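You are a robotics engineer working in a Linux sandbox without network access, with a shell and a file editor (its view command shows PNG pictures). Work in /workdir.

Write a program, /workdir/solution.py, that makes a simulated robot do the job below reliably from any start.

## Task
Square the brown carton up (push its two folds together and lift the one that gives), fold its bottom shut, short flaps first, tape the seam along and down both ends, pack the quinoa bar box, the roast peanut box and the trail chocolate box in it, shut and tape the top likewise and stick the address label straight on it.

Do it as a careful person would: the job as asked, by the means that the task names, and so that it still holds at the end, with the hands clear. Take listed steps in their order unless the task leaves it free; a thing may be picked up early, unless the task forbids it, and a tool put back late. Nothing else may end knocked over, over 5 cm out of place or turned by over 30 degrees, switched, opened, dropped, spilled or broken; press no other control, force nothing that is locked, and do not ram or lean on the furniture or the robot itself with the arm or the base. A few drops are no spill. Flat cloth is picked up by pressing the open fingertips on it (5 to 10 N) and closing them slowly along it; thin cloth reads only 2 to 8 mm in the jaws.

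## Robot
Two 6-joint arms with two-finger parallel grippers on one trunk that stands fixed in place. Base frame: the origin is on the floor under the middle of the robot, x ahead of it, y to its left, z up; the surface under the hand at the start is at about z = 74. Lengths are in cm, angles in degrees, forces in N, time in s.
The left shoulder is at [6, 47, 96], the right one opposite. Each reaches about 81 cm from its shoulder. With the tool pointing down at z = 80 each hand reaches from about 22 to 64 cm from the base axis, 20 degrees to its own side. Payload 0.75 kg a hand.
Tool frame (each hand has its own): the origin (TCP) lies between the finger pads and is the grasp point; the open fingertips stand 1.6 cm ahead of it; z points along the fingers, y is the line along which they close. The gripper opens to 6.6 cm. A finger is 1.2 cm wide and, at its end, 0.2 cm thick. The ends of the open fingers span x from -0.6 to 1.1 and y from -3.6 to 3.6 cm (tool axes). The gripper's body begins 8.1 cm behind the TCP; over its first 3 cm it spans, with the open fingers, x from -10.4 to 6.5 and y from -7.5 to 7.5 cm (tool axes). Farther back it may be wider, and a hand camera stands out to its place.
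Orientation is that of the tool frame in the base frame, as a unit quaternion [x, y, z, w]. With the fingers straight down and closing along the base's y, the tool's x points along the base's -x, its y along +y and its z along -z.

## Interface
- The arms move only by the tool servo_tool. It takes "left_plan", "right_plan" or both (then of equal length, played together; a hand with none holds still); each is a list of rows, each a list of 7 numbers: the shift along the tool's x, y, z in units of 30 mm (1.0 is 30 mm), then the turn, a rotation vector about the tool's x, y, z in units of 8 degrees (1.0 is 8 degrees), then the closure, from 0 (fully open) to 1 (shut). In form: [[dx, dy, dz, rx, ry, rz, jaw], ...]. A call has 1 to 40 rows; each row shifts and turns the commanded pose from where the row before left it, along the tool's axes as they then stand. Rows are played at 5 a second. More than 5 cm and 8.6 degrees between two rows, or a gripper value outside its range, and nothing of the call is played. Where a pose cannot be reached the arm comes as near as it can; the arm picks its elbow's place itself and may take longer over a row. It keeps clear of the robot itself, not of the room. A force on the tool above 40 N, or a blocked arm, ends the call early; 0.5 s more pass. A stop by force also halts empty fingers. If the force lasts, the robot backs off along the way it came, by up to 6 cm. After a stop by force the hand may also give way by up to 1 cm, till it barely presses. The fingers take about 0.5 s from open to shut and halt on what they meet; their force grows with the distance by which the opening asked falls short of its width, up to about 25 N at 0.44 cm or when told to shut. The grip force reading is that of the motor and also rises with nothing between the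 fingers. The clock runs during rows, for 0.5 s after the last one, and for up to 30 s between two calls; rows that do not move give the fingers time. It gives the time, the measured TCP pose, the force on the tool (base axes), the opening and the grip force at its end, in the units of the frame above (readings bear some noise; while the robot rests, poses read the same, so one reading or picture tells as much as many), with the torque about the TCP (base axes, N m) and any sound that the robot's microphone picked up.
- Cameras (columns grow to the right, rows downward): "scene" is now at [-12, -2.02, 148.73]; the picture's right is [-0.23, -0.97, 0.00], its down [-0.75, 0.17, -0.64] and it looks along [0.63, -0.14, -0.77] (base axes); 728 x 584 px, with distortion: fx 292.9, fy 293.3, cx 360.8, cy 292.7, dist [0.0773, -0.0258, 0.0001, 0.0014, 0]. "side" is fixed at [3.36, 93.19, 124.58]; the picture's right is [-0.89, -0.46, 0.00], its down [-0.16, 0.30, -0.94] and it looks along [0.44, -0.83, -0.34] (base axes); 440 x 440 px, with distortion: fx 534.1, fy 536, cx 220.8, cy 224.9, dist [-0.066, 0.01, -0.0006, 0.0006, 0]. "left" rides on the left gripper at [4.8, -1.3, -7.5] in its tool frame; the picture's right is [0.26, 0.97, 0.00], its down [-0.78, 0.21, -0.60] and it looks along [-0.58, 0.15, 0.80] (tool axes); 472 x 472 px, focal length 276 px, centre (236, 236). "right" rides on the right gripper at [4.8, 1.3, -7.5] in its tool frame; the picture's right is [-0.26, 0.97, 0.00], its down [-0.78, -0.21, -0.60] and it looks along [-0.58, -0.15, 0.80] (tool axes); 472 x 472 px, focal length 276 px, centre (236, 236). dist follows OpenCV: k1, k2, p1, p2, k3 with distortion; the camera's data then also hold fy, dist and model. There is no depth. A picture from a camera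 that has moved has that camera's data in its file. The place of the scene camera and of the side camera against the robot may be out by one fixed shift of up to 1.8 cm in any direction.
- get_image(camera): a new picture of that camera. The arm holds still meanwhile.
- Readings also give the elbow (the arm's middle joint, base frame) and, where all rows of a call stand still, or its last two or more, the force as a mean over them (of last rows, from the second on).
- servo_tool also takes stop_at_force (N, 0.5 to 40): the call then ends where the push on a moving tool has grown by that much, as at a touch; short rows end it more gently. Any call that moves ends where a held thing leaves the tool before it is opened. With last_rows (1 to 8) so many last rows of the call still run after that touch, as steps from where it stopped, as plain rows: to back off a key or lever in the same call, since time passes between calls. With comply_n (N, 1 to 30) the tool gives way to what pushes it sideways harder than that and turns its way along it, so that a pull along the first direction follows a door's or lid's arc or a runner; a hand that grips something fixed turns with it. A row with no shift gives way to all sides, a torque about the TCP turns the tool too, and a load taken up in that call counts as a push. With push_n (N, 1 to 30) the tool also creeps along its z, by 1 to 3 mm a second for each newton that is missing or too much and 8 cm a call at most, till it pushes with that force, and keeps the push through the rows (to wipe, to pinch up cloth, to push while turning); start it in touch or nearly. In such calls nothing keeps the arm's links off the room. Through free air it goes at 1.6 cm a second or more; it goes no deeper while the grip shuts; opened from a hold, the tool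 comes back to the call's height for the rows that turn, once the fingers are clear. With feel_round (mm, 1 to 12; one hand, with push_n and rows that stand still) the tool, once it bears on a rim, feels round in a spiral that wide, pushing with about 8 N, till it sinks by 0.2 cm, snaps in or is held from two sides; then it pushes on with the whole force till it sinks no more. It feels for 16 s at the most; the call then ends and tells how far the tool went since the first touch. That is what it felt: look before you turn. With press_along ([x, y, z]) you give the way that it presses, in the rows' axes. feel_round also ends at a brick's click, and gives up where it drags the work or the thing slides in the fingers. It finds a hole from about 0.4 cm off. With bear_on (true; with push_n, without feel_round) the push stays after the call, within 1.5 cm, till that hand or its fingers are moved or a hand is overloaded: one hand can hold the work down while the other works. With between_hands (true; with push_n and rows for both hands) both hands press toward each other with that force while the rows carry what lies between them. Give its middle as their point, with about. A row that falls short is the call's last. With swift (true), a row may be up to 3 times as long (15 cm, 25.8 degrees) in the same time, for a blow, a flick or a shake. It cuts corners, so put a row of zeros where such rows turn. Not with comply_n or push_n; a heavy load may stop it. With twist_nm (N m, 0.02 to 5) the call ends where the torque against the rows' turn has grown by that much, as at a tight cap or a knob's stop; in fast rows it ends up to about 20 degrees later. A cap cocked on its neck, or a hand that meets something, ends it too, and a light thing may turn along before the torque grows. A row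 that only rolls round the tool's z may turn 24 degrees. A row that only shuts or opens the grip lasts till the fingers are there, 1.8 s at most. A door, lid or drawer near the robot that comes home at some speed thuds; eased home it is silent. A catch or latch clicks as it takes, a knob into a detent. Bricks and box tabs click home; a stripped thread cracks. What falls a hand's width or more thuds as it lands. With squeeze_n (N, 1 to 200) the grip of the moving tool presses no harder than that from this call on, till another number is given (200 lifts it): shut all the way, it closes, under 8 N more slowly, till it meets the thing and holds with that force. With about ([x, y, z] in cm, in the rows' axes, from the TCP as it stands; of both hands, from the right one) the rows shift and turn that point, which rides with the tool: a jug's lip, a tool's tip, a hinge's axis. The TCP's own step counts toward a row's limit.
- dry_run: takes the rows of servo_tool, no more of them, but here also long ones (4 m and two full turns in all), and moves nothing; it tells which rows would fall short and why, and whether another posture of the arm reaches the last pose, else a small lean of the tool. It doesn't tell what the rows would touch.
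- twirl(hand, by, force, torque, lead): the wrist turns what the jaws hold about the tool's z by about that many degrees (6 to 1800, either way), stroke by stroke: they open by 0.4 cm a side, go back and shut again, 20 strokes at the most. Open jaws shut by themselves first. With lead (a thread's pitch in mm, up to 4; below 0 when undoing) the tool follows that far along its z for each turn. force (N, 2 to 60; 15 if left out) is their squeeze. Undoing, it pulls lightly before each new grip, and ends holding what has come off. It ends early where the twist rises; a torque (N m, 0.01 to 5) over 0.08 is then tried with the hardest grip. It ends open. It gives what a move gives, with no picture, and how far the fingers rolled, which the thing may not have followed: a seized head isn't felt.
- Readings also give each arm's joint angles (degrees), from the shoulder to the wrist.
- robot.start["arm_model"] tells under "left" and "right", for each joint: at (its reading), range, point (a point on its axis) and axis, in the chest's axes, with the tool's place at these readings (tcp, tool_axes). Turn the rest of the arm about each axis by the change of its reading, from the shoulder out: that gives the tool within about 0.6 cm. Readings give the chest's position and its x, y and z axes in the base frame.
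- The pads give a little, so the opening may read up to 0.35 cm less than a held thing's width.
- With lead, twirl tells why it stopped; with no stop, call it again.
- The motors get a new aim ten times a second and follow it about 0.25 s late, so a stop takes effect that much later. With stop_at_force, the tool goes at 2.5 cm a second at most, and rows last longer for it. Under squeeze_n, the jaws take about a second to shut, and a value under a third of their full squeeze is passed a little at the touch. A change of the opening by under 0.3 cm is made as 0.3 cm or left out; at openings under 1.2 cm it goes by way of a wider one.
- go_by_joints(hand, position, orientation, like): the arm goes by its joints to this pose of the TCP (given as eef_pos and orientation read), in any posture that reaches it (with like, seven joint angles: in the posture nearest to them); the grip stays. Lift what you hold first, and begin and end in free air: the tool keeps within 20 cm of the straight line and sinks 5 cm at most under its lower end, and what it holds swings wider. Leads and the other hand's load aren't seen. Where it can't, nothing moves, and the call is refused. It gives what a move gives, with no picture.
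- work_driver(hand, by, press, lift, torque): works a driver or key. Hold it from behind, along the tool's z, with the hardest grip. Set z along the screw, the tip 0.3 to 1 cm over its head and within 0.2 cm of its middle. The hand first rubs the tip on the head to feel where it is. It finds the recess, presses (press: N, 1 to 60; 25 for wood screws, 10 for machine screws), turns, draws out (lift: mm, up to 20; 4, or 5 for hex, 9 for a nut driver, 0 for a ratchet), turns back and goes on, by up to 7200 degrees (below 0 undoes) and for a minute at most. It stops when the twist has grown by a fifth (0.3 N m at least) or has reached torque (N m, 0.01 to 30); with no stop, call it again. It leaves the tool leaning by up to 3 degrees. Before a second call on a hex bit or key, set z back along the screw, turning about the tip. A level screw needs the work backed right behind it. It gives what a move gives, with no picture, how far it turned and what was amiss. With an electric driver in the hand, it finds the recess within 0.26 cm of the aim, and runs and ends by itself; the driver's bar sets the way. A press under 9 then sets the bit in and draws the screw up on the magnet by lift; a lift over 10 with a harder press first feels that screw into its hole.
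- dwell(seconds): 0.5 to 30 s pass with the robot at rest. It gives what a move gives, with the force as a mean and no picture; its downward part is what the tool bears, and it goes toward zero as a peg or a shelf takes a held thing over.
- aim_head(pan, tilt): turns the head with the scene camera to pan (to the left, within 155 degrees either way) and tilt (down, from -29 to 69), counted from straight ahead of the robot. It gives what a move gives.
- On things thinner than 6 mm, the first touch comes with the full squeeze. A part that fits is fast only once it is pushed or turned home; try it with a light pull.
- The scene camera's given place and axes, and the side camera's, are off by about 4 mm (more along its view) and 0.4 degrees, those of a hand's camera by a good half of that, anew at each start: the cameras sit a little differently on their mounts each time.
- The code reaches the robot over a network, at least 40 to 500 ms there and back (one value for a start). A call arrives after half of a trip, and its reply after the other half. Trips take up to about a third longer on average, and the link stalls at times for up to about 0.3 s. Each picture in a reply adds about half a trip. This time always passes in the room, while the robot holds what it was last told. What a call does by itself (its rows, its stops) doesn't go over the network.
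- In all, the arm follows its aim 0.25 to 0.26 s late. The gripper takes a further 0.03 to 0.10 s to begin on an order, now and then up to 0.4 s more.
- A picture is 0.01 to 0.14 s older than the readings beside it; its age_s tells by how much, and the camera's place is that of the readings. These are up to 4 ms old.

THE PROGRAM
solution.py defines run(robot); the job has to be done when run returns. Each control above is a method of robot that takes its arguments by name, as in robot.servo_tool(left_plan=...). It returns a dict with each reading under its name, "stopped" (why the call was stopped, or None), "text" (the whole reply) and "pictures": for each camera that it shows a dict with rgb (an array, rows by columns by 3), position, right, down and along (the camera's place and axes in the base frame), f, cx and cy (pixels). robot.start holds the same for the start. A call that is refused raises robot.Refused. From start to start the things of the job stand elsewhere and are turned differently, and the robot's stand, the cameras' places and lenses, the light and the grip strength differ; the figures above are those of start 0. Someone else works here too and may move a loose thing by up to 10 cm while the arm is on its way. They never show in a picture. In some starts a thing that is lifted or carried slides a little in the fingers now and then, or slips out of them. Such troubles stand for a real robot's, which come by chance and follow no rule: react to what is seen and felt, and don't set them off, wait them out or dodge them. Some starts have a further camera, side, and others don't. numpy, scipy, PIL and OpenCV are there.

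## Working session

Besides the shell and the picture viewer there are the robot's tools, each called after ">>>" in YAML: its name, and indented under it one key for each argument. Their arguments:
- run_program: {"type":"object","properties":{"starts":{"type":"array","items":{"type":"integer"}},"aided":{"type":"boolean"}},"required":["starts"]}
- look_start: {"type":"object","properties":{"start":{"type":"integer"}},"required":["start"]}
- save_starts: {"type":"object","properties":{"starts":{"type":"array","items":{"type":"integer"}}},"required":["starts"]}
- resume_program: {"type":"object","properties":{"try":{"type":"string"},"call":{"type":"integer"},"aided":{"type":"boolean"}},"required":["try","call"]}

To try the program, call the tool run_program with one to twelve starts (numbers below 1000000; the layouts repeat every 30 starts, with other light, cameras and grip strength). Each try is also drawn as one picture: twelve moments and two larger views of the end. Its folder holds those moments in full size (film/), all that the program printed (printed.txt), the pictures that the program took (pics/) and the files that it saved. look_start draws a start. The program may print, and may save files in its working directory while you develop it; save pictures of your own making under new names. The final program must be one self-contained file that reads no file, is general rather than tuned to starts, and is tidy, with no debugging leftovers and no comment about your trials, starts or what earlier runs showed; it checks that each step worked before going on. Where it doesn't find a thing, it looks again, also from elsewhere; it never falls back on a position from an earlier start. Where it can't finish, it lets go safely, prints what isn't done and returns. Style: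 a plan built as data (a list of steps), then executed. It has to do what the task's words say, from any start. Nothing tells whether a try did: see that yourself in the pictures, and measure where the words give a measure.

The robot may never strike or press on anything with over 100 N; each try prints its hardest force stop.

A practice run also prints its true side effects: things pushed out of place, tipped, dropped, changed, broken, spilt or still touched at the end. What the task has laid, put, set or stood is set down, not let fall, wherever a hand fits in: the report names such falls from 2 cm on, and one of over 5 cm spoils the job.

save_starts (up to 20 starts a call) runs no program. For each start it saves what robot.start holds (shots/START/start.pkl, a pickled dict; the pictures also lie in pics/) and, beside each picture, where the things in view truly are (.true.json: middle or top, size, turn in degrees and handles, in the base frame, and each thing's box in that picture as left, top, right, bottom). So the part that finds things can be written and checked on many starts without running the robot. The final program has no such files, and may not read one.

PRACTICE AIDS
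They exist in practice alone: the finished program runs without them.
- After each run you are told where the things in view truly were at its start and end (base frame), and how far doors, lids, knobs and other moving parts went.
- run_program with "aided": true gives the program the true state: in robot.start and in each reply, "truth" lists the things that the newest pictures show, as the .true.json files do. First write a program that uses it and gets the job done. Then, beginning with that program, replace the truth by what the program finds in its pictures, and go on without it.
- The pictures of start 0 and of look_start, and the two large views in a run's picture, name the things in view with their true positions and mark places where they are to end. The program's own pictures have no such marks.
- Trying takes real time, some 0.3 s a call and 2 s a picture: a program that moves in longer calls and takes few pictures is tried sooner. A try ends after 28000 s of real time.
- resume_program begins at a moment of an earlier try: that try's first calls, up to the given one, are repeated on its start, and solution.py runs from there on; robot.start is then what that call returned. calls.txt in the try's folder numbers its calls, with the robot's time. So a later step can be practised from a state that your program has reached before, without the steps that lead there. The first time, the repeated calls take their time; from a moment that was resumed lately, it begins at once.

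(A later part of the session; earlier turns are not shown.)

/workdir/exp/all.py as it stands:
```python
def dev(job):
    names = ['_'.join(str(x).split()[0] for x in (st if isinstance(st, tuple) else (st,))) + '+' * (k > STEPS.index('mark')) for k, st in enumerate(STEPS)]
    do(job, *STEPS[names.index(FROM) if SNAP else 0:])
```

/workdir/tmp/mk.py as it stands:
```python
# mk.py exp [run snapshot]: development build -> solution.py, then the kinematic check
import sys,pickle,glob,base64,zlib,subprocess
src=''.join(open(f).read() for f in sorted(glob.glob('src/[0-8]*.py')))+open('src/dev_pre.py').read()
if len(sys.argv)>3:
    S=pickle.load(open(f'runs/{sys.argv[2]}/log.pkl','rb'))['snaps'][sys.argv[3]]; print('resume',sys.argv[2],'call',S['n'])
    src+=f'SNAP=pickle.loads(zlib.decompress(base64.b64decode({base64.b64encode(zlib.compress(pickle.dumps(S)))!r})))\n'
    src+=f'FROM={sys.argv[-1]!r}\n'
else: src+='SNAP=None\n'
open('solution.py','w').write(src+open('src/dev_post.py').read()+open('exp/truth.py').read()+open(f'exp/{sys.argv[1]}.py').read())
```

```bash
cd /workdir && wc -l src/* exp/truth.py exp/all.py tmp/mk.py && cat src/10_geo.py src/20_arm.py
```

```text
  129 src/10_geo.py
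  152 src/20_arm.py
  100 src/30_cal.py
   86 src/35_room.py
   35 src/37_poses.py
   93 src/40_see.py
  592 src/50_job.py
   38 src/dev_post.py
   21 src/dev_pre.py
   99 exp/truth.py
    3 exp/all.py
    9 tmp/mk.py
 1357 total
"""Make up, pack, tape and label a carton with two arms.

Lengths are in cm and angles in degrees, in the base frame.  The job is the list of steps in plan().
"""
from collections import namedtuple
from functools import partial
from itertools import product

import cv2
import numpy as np
from scipy.optimize import least_squares, minimize
from scipy.spatial.transform import Rotation

X, Y, Z = np.eye(3)
TABLE = 74.0


class Trouble(Exception):
    """A step did not work."""


# ---------------------------------------------------------------- geometry

def vec(*values):
    return np.array(values, float)


def unit(v):
    return v / np.linalg.norm(v, axis=-1, keepdims=True)


def sin(angle):
    return np.sin(np.radians(angle))


def cos(angle):
    return np.cos(np.radians(angle))


def wrap(angle, period=360):
    return (angle + period / 2) % period - period / 2


def turn(axis, angle=1.0):
    """Rotation about a unit axis by an angle, or by a rotation vector."""
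    return cv2.Rodrigues(np.radians(np.asarray(axis, float) * angle))[0]


def turn_of(matrix):
    return np.degrees(Rotation.from_matrix(matrix).as_rotvec())


def heading(yaw, down=0.0):
    return vec(cos(yaw) * cos(down), sin(yaw) * cos(down), -sin(down))


def yaw_of(v):
    return float(np.degrees(np.arctan2(v[1], v[0])))


def frame(z, x=None, y=None):
    """Tool axes from the direction of the fingers and a hint for one other axis."""
    z = unit(z)
    y = unit(np.cross(z, x) if y is None else y - z * (y @ z))
    return np.column_stack([np.cross(y, z), y, z])


def at_height(p, z):
    return vec(p[0], p[1], z)


# ---------------------------------------------------------------- arm model

SHOULDER = vec(6, -47, 96)
UPPER, UPPER_BEND, FORE, HAND = np.hypot(5.955, 30), np.degrees(np.arctan2(5.955, 30)), 30.0, 19.97
LOWEST, HIGHEST = vec(-170, -100, 24, -165, 8, -168), vec(170, 67, 172, 165, 121, 168)
FLANGE = np.array([[0, 0, 1.0], [0, 1, 0], [-1, 0, 0]])
MIRROR = {"left": np.diag([1.0, -1, 1]), "right": np.eye(3)}
FRICTION = vec(0.09, 0.73, 0.49, 0.22, 0.23, 0.2)      # degrees by which each joint trails its aim
SAG = vec(0, 0.023, 0.0143, 0.059, 0.03, 0)            # degrees per cm of the hand's lever
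GIVE = vec(7.2, 2.2, 2.6, 5, 2, 30) / 1000             # degrees per N cm
STRAIN = vec(3, 1.5, 1.5, 0, 0, 0)                     # most degrees of wind-up against a lag
OPEN = 6.6
TIP = 1.6                                              # fingertips ahead of the tool centre


def linkage(q):
    """Tool pose, joint axes and joint places of the right arm."""
    waist = turn(Z, q[0])
    elbow = SHOULDER + waist @ turn(Y, q[1] + UPPER_BEND) @ Z * UPPER
    fore = waist @ turn(Y, q[1] + q[2] - 90)
    wrist = elbow + fore @ X * FORE
    rolled = fore @ turn(X, q[3])
    bent = rolled @ turn(Y, q[4])
    axes = bent @ turn(X, q[5]) @ FLANGE
    return (wrist + axes[:, 2] * HAND, axes, np.array([Z, waist @ Y, waist @ Y, fore @ X, rolled @ Y, bent @ X]),
            np.array([SHOULDER, SHOULDER, elbow, wrist, wrist, wrist]))


def forward(side, q):
    p, axes = linkage(q)[:2]
    return MIRROR[side] @ p, MIRROR[side] @ axes @ MIRROR[side]


def inverse(side, p, axes):
    """Joint angles for a tool pose, with the elbow up and the wrist bent down."""
    p, axes = MIRROR[side] @ p, MIRROR[side] @ axes @ MIRROR[side]
    wrist = p - axes[:, 2] * HAND - SHOULDER
    span = min(np.linalg.norm(wrist), UPPER + FORE - 1e-6)
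    lean = np.arctan2(np.hypot(wrist[0], wrist[1]), wrist[2])
    lean -= np.arccos((UPPER ** 2 + span ** 2 - FORE ** 2) / (2 * UPPER * span))
    bend = np.pi - np.arccos((UPPER ** 2 + FORE ** 2 - span ** 2) / (2 * UPPER * FORE))
    q = vec(yaw_of(wrist), np.degrees(lean) - UPPER_BEND, np.degrees(bend) + UPPER_BEND)
    w = (turn(Z, q[0]) @ turn(Y, q[1] + q[2] - 90)).T @ axes @ FLANGE.T
    return np.r_[q, np.degrees([np.arctan2(w[1, 0], -w[2, 0]), np.arccos(np.clip(w[0, 0], -1, 1)),
                                np.arctan2(w[0, 1], w[0, 2])])]


def margin(side, p, axes):
    """Degrees left to the nearest joint limit; negative where the pose is out of reach."""
    q = inverse(side, p, axes)
    return float(min((q - LOWEST).min(), (HIGHEST - q).min()))


def sag(q, load=0.0):
    """How far the joints yield to the weight of the hand and of its load."""
    p, axes, spindles, places = linkage(q)
    return (np.cross(SAG[:, None] * (p - 12 * axes[:, 2] - places) + GIVE[:, None] * load * (p - places), -Z) * spindles).sum(1)


# A waypoint: tool centre, tool axes, opening (None keeps each as it is) and the force to bear with.
Pose = namedtuple("Pose", "p axes gap push", defaults=(None, None, None, np.zeros(3)))


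def tip_pose(tip, axes, gap=None, push=np.zeros(3)):
    return Pose(tip - axes[:, 2] * TIP, axes, gap, push)


class Arm:
    """One arm in true coordinates; zero errors, friction and sag are allowed for in what it is told."""

    def __init__(self, side, reading):
        self.side = side
        self.zero = np.zeros(6)         # true minus read joint angles
        self.mount = np.zeros(6)        # shift and turn of the hand camera on its mount
        self.drift = np.zeros(6)        # direction in which each joint last moved
        self.lever = Z * TIP            # where a push acts, in the tool's axes
        self.load = 0.0                 # weight in the hand
        self.read(reading)
        self.gap = OPEN if self.opening > OPEN - 0.4 else 0.0
        self.settle()

    def read(self, reading):
        self.q = np.delete(reading[self.side + "_joint angles"], 2)
        self.opening = reading[self.side + "_opening"]
        self.force = np.array(reading[self.side + "_force"])

    @property
    def pose(self):
        return Pose(*forward(self.side, self.q + self.zero), self.gap)

    @property
    def tip(self):
        return self.pose.p + self.pose.axes[:, 2] * TIP

    @property
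    def lag(self):
        """How far the point where the tool bears is held back from its goal."""
        return self.goal.p - self.pose.p + (self.goal.axes - self.pose.axes) @ self.lever

    def aim_for(self, q):
        return forward(self.side, q + FRICTION * self.drift - sag(q, self.load))

    def settle(self):
        """Take the present pose as the goal; true while nothing but a carried load acts on the tool."""
        self.goal, self.aim, self.strain = self.pose, self.aim_for(self.q), np.zeros(6)

    def joints_for(self, pose):
        """Joint angles of a pose, wound up so far that the soft joints bear its push."""
        q = inverse(self.side, pose.p, pose.axes)
        spindles, places = linkage(q)[2:]
        point, push = MIRROR[self.side] @ (pose.p + pose.axes @ self.lever), MIRROR[self.side] @ pose.push
        return q + self.strain + GIVE * (np.cross(point - places, push) * spindles).sum(1)

    def stiffen(self, normal=None):
        """Wind the joints up by what they lag, against a force that was not foreseen; not along a given normal."""
        q = inverse(self.side, *self.goal[:2])
        if normal is None:
            self.strain = np.clip(self.strain + 0.8 * (q - self.q - self.zero) * (STRAIN > 0), -STRAIN, STRAIN)
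        else:
            short = inverse(self.side, self.goal.p + self.lag - normal * (self.lag @ normal), self.goal.axes) - q
            self.strain = np.clip(self.strain + 0.7 * short, -STRAIN[0], STRAIN[0])

    def row(self, pose):
        q = self.joints_for(pose)
        self.drift = np.clip(self.drift + (q - self.joints_for(self.goal)) / 0.15, -1, 1)
        (p0, axes0), (p1, axes1) = self.aim, self.aim_for(q - self.zero)
        self.goal, self.aim, self.gap = pose, (p1, axes1), pose.gap
        return [*map(float, axes0.T @ (p1 - p0) / 3), *map(float, turn_of(axes0.T @ axes1) / 8), 1 - pose.gap / OPEN]

    def through(self, *stops):
        """Waypoints that take the joints evenly from one set of angles to the next."""
        stops = [inverse(self.side, *self.pose[:2]), *stops]
        return [Pose(*forward(self.side, q)) for a, b in zip(stops, stops[1:])
                for q in np.linspace(a, b, int(abs(b - a).max() / 6) + 2)[1:]]

    def leg(self, start, end):
        """Waypoints between two poses: on a straight line if the joints can follow it, else joint by joint."""
        q0, q1 = inverse(self.side, *start[:2]), inverse(self.side, *end[:2])
        count = int(max(abs(q1 - q0).max() / 12, np.linalg.norm(end.p - start.p) / 6)) + 2
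        shares, spin = np.linspace(0, 1, count + 1), turn_of(start.axes.T @ end.axes)
        curved = [Pose(*forward(self.side, q0 + (q1 - q0) * t), end.gap) for t in shares]
        straight = [Pose(start.p + (end.p - start.p) * t, start.axes @ turn(spin, t) if np.linalg.norm(spin) < 20 else pose.axes, end.gap)
                    for t, pose in zip(shares, curved)]
        joints = np.array([inverse(self.side, *pose[:2]) for pose in straight])
        fits = reach(self.side, straight) > min(reach(self.side, [start, end]) - 1, 0) and abs(np.diff(joints, axis=0)).max() < 30
        return (straight if fits else curved)[1:-1] + [end]


class Body:
    """Moves one or both arms through waypoints."""

    def __init__(self, robot):
        self.robot, self.sounds = robot, []
        self.left, self.right = self.arms = Arm("left", robot.start), Arm("right", robot.start)

    def move(self, paths, step=3.0, swing=6.0, free=True, **options):
        """Play {arm: waypoints} in step with each other.  Give free=False for a move that begins in contact."""
        for arm in paths:
            if free:
                arm.settle()
        tracks = {arm: [arm.goal] for arm in paths}
        for k in range(max(map(len, paths.values()))):
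            legs = {}
            for arm, path in paths.items():
                a, b = tracks[arm][-1], path[min(k, len(path) - 1)]
                b = Pose(*(old if new is None else new for old, new in zip(a, b)))
                legs[arm] = a, b, turn_of(a.axes.T @ b.axes)
            count = int(max(max(np.linalg.norm(b.p - a.p) / step, np.linalg.norm(w) / swing,
                                np.linalg.norm(b.push - a.push) / 3) for a, b, w in legs.values()) + 0.95) or 1
            for arm, (a, b, w) in legs.items():
                tracks[arm] += [Pose(a.p + (b.p - a.p) * t, a.axes @ turn(w, t), b.gap, a.push + (b.push - a.push) * t)
                                for t in np.arange(1, count + 1) / count]
        for arm, track in tracks.items():
            if min(margin(arm.side, *pose[:2]) for pose in track) < -2.5:
                raise Trouble(f"the {arm.side} arm cannot reach that far")
        for k in range(1, len(next(iter(tracks.values()))), 40):
            plans = {arm.side + "_plan": [arm.row(pose) for pose in track[k:k + 40]] for arm, track in tracks.items()}
            reply = self.note(self.robot.servo_tool(**plans, **options))
            if reply["stopped"]:
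                for arm in paths:
                    arm.settle()
                raise Trouble("the move was stopped: " + reply["stopped"])

    def insist(self, paths, normal=None, **options):
        """Play waypoints one by one, each time making up for the lag so far."""
        for stage in zip(*paths.values()):
            self.move({arm: [pose] for arm, pose in zip(paths, stage)}, free=False, **options)
            for arm in paths:
                arm.stiffen(normal)

    def relax(self):
        for arm in self.arms:
            arm.strain = np.zeros(6)

    def go(self, arm, *path, **options):
        self.move({arm: path}, **options)

    def fly(self, goals):
        """Take {arm: pose} through free air."""
        self.move({arm: arm.leg(arm.pose, pose) for arm, pose in goals.items()})

    def wait(self, seconds):
        self.note(self.robot.dwell(seconds=seconds))

    def note(self, reply):
        for arm in self.arms:
            arm.read(reply)
        self.sounds.append(str(reply.get("heard") or ""))
        return reply
```

```bash
cd /workdir && cat src/30_cal.py src/35_room.py src/37_poses.py src/40_see.py
```

```text
# ---------------------------------------------------------------- cameras

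class View:
    """A picture with its camera's pose."""

    def __init__(self, picture, arm=None):
        self.rgb, self.arm, self.q = picture["rgb"], arm, None if arm is None else arm.q
        self.matrix = np.array([[picture["f"], 0, picture["cx"] - 0.5],
                                [0, picture.get("fy", picture["f"]), picture["cy"] - 0.5], [0, 0, 1]])
        self.dist = np.array(picture.get("dist", [0] * 5), float)
        axes = np.column_stack([picture[k] for k in ("right", "down", "along")])
        self.given = np.array(picture["position"], float), Rotation.from_matrix(axes).as_matrix()
        self.origin, self.axes = self.given

    def correct(self, mount, zero=None):
        """Set the true pose from the errors of the camera's mount and of the joints that carry it."""
        origin, axes = self.given
        origin, axes = origin + axes @ mount[:3], axes @ turn(mount[3:])
        if self.arm is not None:
            (p0, axes0), (p1, axes1) = forward(self.arm.side, self.q), forward(self.arm.side, self.q + zero)
            origin, axes = p1 + axes1 @ axes0.T @ (origin - p0), axes1 @ axes0.T @ axes
        self.origin, self.axes = origin, axes
        return self

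    def project(self, points):
        local = (np.asarray(points, float) - self.origin) @ self.axes
        x, y = np.moveaxis(local[..., :2] / np.maximum(local[..., 2:], 0.3), -1, 0).clip(-2.0, 2.0)
        k1, k2, p1, p2, _ = self.dist
        r = np.minimum(x * x + y * y, 2.6)
        gain = 1 + k1 * r + k2 * r * r
        bent = np.stack([x * gain + 2 * p1 * x * y + p2 * (r + 2 * x * x),
                         y * gain + 2 * p2 * x * y + p1 * (r + 2 * y * y)], -1)
        return bent * np.diag(self.matrix)[:2] + self.matrix[:2, 2]

    def holds(self, points):
        pixels = self.project(points)
        return (pixels > 2).all(-1) & (pixels < np.subtract(self.rgb.shape[1::-1], 3)).all(-1)

    def sights(self, pixels):
        """Unit rays through pixels, in the camera's axes."""
        flat = cv2.undistortPoints(np.asarray(pixels, float).reshape(-1, 1, 2), self.matrix, self.dist)[:, 0]
        return unit(np.c_[flat, np.ones(len(flat))])

    def on_plane(self, pixels, z):
        rays = self.sights(pixels) @ self.axes.T
        return self.origin + rays * (z - self.origin[2]) / rays[:, 2:]


def match_views(views):
    """Pairs of rays from two views that see the same spot: view numbers and rays in camera axes."""
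    sift, matcher, found, pairs = cv2.SIFT_create(2000, contrastThreshold=0.015), cv2.BFMatcher(), [], []
    for view in views:
        spots, looks = sift.detectAndCompute(cv2.cvtColor(view.rgb, cv2.COLOR_RGB2GRAY), None)
        found.append((view.sights([np.subtract(spot.pt, 0.25) for spot in spots]), looks))
    for i, j in zip(*np.triu_indices(len(views), 1)):
        best = matcher.knnMatch(found[i][1], found[j][1], k=2)
        good = np.array([(m.queryIdx, m.trainIdx) for m, n in best if m.distance < 0.75 * n.distance], int)
        if len(good) < 12:
            continue
        a, b = found[i][0][good[:, 0]], found[j][0][good[:, 1]]
        plane = unit(np.cross(views[j].origin - views[i].origin, a @ views[i].axes.T))
        keep = (abs((plane * (b @ views[j].axes.T)).sum(1)) < 0.16) & (np.linalg.norm(a - b, axis=1) > 0.02)
        a, b = a[keep], b[keep]
        if len(a) < 12:
            continue
        keep = cv2.findEssentialMat(a[:, :2] / a[:, 2:], b[:, :2] / b[:, 2:], np.eye(3), cv2.RANSAC, 0.999, 0.004)[1]
        if keep is not None and keep.sum() >= 10:
            keep = np.flatnonzero(keep)
            keep = keep[::len(keep) // 100 + 1]
            pairs.append(np.c_[np.tile([i, j], (len(keep), 1)), a[keep], b[keep]])
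    if not pairs:
        raise Trouble("the cameras see nothing in common")
    pairs = np.vstack(pairs)
    return pairs[:, 0].astype(int), pairs[:, 1].astype(int), pairs[:, 2:5], pairs[:, 5:]


def solve_errors(views):
    """Joint zeros and camera mounts that make all views agree: rows for left, right and the scene camera."""
    first, second, a, b = match_views(views)
    joints, mount = [0.6, 0.6, 0.6, 2.0, 2.0, 2.0], [0.2, 0.2, 0.35, 0.2, 0.2, 0.2]
    spread = np.array([mount + joints, mount + joints, [1.2, 1.2, 1.2, 0.4, 0.4, 0.4] + [1e-6] * 6])

    def misses(x):
        errors = x.reshape(3, 12) * spread
        for view in views:
            row = errors[2 if view.arm is None else int(view.arm.side == "right")]
            view.correct(row[:6], row[6:])
        origins, axes = np.array([v.origin for v in views]), np.array([v.axes for v in views])
        base = unit(origins[second] - origins[first])
        u, v = np.einsum("kij,kj->ki", axes[first], a), np.einsum("kij,kj->ki", axes[second], b)
        nu, nv = np.cross(base, u), np.cross(base, v)
        return 280 * (nu * v).sum(1) / np.sqrt((nu * nu).sum(1) + (nv * nv).sum(1) + 1e-4)

    x = np.zeros(36)
    for scale in (20, 6, 2, 0.8, 0.5):
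        weight = 0.6 / (1 + (misses(x) / scale) ** 2)
        x = least_squares(lambda y: np.r_[misses(y) * weight, y], x, max_nfev=4).x
    return x.reshape(3, 12) * spread, int((abs(misses(x)) < 0.7).sum()), len(a)


# ---------------------------------------------------------------- things and clearance

SQUARE = np.array([[-1, -1], [1, -1], [1, 1], [-1, 1]])


class Block(namedtuple("Block", "middle yaw size")):
    """An upright cuboid."""

    @property
    def axes(self):
        return turn(Z, self.yaw)

    def corners(self):
        signs = np.array([[x, y, z] for z in (-1, 1) for x, y in SQUARE])
        return self.middle + signs * self.size / 2 @ self.axes.T

    def distance(self, points):
        out = abs((points - self.middle) @ self.axes) - self.size / 2
        return np.linalg.norm(out.clip(0), axis=-1) + out.max(-1).clip(None, 0)


def hand_points(pose):
    """Points on the skin of a hand: fingers, rail, both cameras and the wrist."""
    points = [(0.2 + x * (0.6 + 0.2 * d), y * (pose.gap / 2 + 0.3 + 0.2 * d), TIP - d)
              for d in np.arange(0, 9.8, 0.8) for x in (-1, 0, 1) for y in (-1, 1)]
    for xs, ys, zs in (((-2, 2), np.linspace(-7.5, 7.5, 9), (-8.1, -11.1)), ((3.5, 6.5), (-3, 0, 3), (-7.2, -10)),
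                       ((-6.5, -8.5, -10.4), (-2.2, 0, 2.2), (-8.1, -13)), ((-3, 3), (-3, 3), (-14, -17, -20, -23))):
        points += [(x, y, z) for x in xs for y in ys for z in zs]
    return pose.p + np.array(points) @ pose.axes.T


def clearance(poses, blocks):
    points = np.vstack([hand_points(pose) for pose in poses])
    return min(block.distance(points).min() for block in blocks)


def reach(side, poses):
    return min(margin(side, *pose[:2]) for pose in poses)


def shifted(pose, by, gap=None):
    return Pose(pose.p + by, pose.axes, pose.gap if gap is None else gap)


def backed(pose, by, gap=None):
    return shifted(pose, -by * pose.axes[:, 2], gap)



LONG, WIDE, DEEP, FLAP, CARD = 22.0, 15.0, 10.0, 7.5, 0.35


class Carton(namedtuple("Carton", "middle axes wall flaps", defaults=(90, np.zeros(8)))):
    """The carton: its axes run along the seam, across the seam and toward the bottom.

    wall is the angle between its walls, 90 when square.  flaps are the angles by which the flaps are folded in:
    two long and two short ones at the bottom, then the same at the top.
    """

    def holds(self, pose):
        return Pose(self.middle + self.axes @ pose.p, self.axes @ pose.axes, pose.gap, self.axes @ pose.push)

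    def panels(self):
        """The corners of the outer faces of its walls and flaps."""
        long, short = X * LONG / 2, heading(self.wall) * WIDE / 2
        halves, middles = np.array([long, -long, short, -short] * 2), np.array([-short, short, long, -long] * 2)
        out, up = unit(np.cross(halves, Z)), np.repeat([Z, -Z], 4, 0)
        angles = np.reshape(self.flaps, (8, 1))
        along, normals = up * cos(angles) - out * sin(angles), out * cos(angles) + up * sin(angles)
        centres = np.r_[middles[:4] + out[:4] * CARD, middles + up * DEEP / 2 + along * FLAP / 2 + normals * CARD]
        spans = np.stack([np.r_[halves[:4] + 0.2 * unit(halves[:4]), halves - 0.1 * unit(halves)],
                          np.r_[up[:4] * DEEP / 2, along * FLAP / 2]], 1)
        return self.middle + (centres[:, None] + SQUARE @ spans) @ self.axes.T

    def resting(self, place, lift=0.0):
        """The carton moved onto the table at a place."""
        lowest = self._replace(middle=np.zeros(3)).panels()[..., 2].min()
        return self._replace(middle=at_height(place, TABLE + lift - lowest))

    def way_to(self, place, axes):
        """Stations from here to another place and turn, clear of the table."""
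        spin = turn_of(axes @ self.axes.T)
        way = [self._replace(axes=turn(spin, t) @ self.axes).resting(self.middle + (place - self.middle) * t, 1.5)
               for t in np.linspace(0, 1, 9)]
        return [self, *way, way[-1].resting(place)]


# ---------------------------------------------------------------- hand poses on the upright carton

def flap_press(side, rim, yaw, short):
    """How a hand folds the flap on its side: gives its pose as a function of the flap's angle."""
    out = heading(yaw if short else yaw - 90) * (1 if side == "left" else -1)
    half, moment = (LONG / 2, 22) if short else (WIDE / 2, 30)

    def press(skew, angle, share=1.0, off=0.0, radius=None):
        up, normal = Z * cos(angle) - out * sin(angle), out * cos(angle) + Z * sin(angle)
        pitch = np.interp(angle, [0, 90, 145], [15, 45, 68] if short else [22, 38, 38])
        lever = np.interp(angle, [30, 100, 135], [6, 4.2, 3.6] if short else [6, 4.6, 4.6])
        axes = frame(heading(yaw_of(-out) + skew, pitch), x=-Z)
        tip = rim + out * half + up * (radius or lever) + normal * (CARD + off + 0.6 * abs(axes[:, 0] @ normal))
        push = normal + Z * (0 if radius else 0.3 * max(cos(angle), 0))
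        return tip_pose(tip, axes, OPEN if short else 0.0, -push * share * moment / lever)

    def room(skew):
        stages = [(0, 0, 3), (0, 0, 0, 3), (45,), (90,)] + [(145,)] * short
        return min(reach(side, [press(skew, *stage) for stage in stages]), 7) - abs(skew) / 15

    return partial(press, max((0,) if short else range(0, 50, 5), key=room))


def straddle(rim, yaw, up=0.0, force=0.0):
    """The left hand with a fingertip on each long flap."""
    return tip_pose(rim + heading(yaw) * 4 + Z * (0.75 + up), frame(heading(yaw + 180, 55), x=-Z), OPEN, -Z * force)


def steady(rim, yaw, up=0.0, force=0.0):
    """The left hand on the left flap, out of the tape gun's way."""
    poses = [tip_pose(rim + heading(yaw - 90) * 5.8 + heading(yaw) + Z * (0.8 + up), frame(heading(yaw + 90 + skew, 45), x=-Z), 0.0, -Z * force)
             for skew in (45, 35, 25, 15, 0)]
    return poses[max([0] + [k for k, pose in enumerate(poses) if reach("left", [shifted(pose, Z * (4 - up))]) > 6])]


# ---------------------------------------------------------------- fitting models to pictures

def sample(image, pixels):
    flat = pixels.reshape(-1, pixels.shape[-2], 2).astype(np.float32)
    return cv2.remap(image, flat, None, cv2.INTER_LINEAR).reshape(pixels.shape[:-1] + image.shape[2:])


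def blur(image, sigma):
    return cv2.GaussianBlur(image.astype(np.float32), (0, 0), sigma)


def climb(score, x, steps, halvings=3):
    """The nearest summit of a score, sought one coordinate at a time."""
    best = score(x)
    for scale in 0.5 ** np.arange(halvings + 1):
        for _ in range(8):
            before = best
            for step in np.diag(steps)[np.flatnonzero(steps)] * scale:
                for trial in (x + step, x - step):
                    if (value := score(trial)) > best:
                        best, x = value, trial
                        break
            if best == before:
                break
    return best, x


def edge_field(rgb):
    """Each pixel's edge, as two harmonics of its direction; dense texture counts for little."""
    light = np.log(blur(rgb, 0.6) + 12)
    light = np.dstack([light.mean(2), 2 * (light[..., 0] - light[..., 1]), light[..., 1] - light[..., 2]])
    slope = cv2.Scharr(light, -1, 1, 0) + 1j * cv2.Scharr(light, -1, 0, 1)
    tensor = ((slope / 32) ** 2).sum(2) + 1e-12
    strength, direction = np.sqrt(abs(tensor)), tensor / abs(tensor)
    strength = strength / (blur(strength, 1.5) + 0.02)
    return np.dstack([part(strength * direction ** k) for k in (1, 2) for part in (np.real, np.imag)])


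def visible_edges(view, panels):
    """Points on the edges of parallelograms that the view can see, and the harmonics of each point's edge."""
    sides = np.roll(panels, -1, 1) - panels
    shares = (np.arange(8) + 0.5)[:, None] / 8
    points = (panels[:, :, None] + sides[:, :, None] * shares).reshape(-1, 3)
    steps = np.repeat(sides.reshape(-1, 3), len(shares), 0) / len(shares)
    to_local = np.linalg.inv(np.stack([sides[:, 0], sides[:, 1], unit(np.cross(sides[:, 0], sides[:, 1]))], 1))
    ends, eye = (points - panels[:, :1]) @ to_local, (view.origin - panels[:, :1]) @ to_local
    hits = ends + (eye - ends) * (ends[..., 2:] / (ends[..., 2:] - eye[..., 2:]))
    hidden = ((ends[..., 2] * np.sign(eye[..., 2]) < -0.45) & (abs(hits[..., :2] - 0.5) < 0.5).all(2)).any(0)
    seen = ~hidden & view.holds(points)
    points, steps = points[seen], steps[seen]
    across = (view.project(points + steps / 2) - view.project(points - steps / 2)) @ [1j, -1]
    direction = (across / abs(across)) ** 2
    return points, np.stack([part(abs(across) * direction ** k) / 2 for k in (1, 2) for part in (np.real, np.imag)], 1)


def edge_score(view, field, panels, doubt):
    points, harmonics = visible_edges(view, panels)
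    return (sample(field, view.project(points)) * harmonics).sum() - doubt * 2 * np.hypot(*harmonics.T[:2]).sum()


def fit_carton(view, guesses, radius, turns):
    """The carton that best explains the view's edges, sought round some guesses; and the share of its edges seen."""
    field = edge_field(view.rgb)
    coarse, fine = 2.5 * (blur(field, 2) - blur(field, 7)), 1.4 * (blur(field, 0.8) - blur(field, 5))
    shifts = np.array([(x, y, 0) for x, y in product(np.arange(-radius, radius + 1), repeat=2) if np.hypot(x, y) <= radius])
    leads = []
    for guess, angle in product(guesses, turns):
        guess = guess._replace(axes=turn(Z, angle) @ guess.axes).resting(guess.middle)
        points, harmonics = visible_edges(view, guess.panels())
        scores = (sample(coarse, view.project(points + shifts[:, None])) * harmonics).sum((1, 2))
        leads.append((scores.max() - 0.3 * np.hypot(*harmonics.T[:2]).sum(), guess.resting(guess.middle + shifts[scores.argmax()])))

    def refine(lead):
        def carton(x):
            return Carton(None, turn(Z, x[2]) @ lead.axes, x[3], x[4:]).resting(x)

        def score(x, scale=fine):
            return edge_score(view, scale, carton(x).panels(), 0.2) - 1e3 * (x[3] < 1)

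        loose = np.repeat([lead.axes[2, 2] > 0.7, lead.axes[2, 2] < -0.7], 4)
        steps = np.r_[0.4, 0.4, 2, 2, 0 * loose]
        x = climb(partial(score, scale=coarse), np.r_[lead.middle[:2], 0, lead.wall, lead.flaps], steps, 0)[1]
        for _ in range(2):
            x = climb(score, x, steps / 2, 1)[1]
            for k in 4 + np.flatnonzero(loose):
                x = max((np.r_[x[:k], angle, x[k + 1:]] for angle in (x[k], *range(-72, 91, 3))), key=score)
        best, x = climb(score, x, np.r_[steps[:4] / 2, 2 * loose], 2)
        return best, carton(x)

    best, found = max((refine(lead) for _, lead in sorted(leads, key=lambda lead: -lead[0])[:3]), key=lambda fit: fit[0])
    return found, 0.2 / (1 - best / edge_score(view, fine, found.panels(), 0))
```

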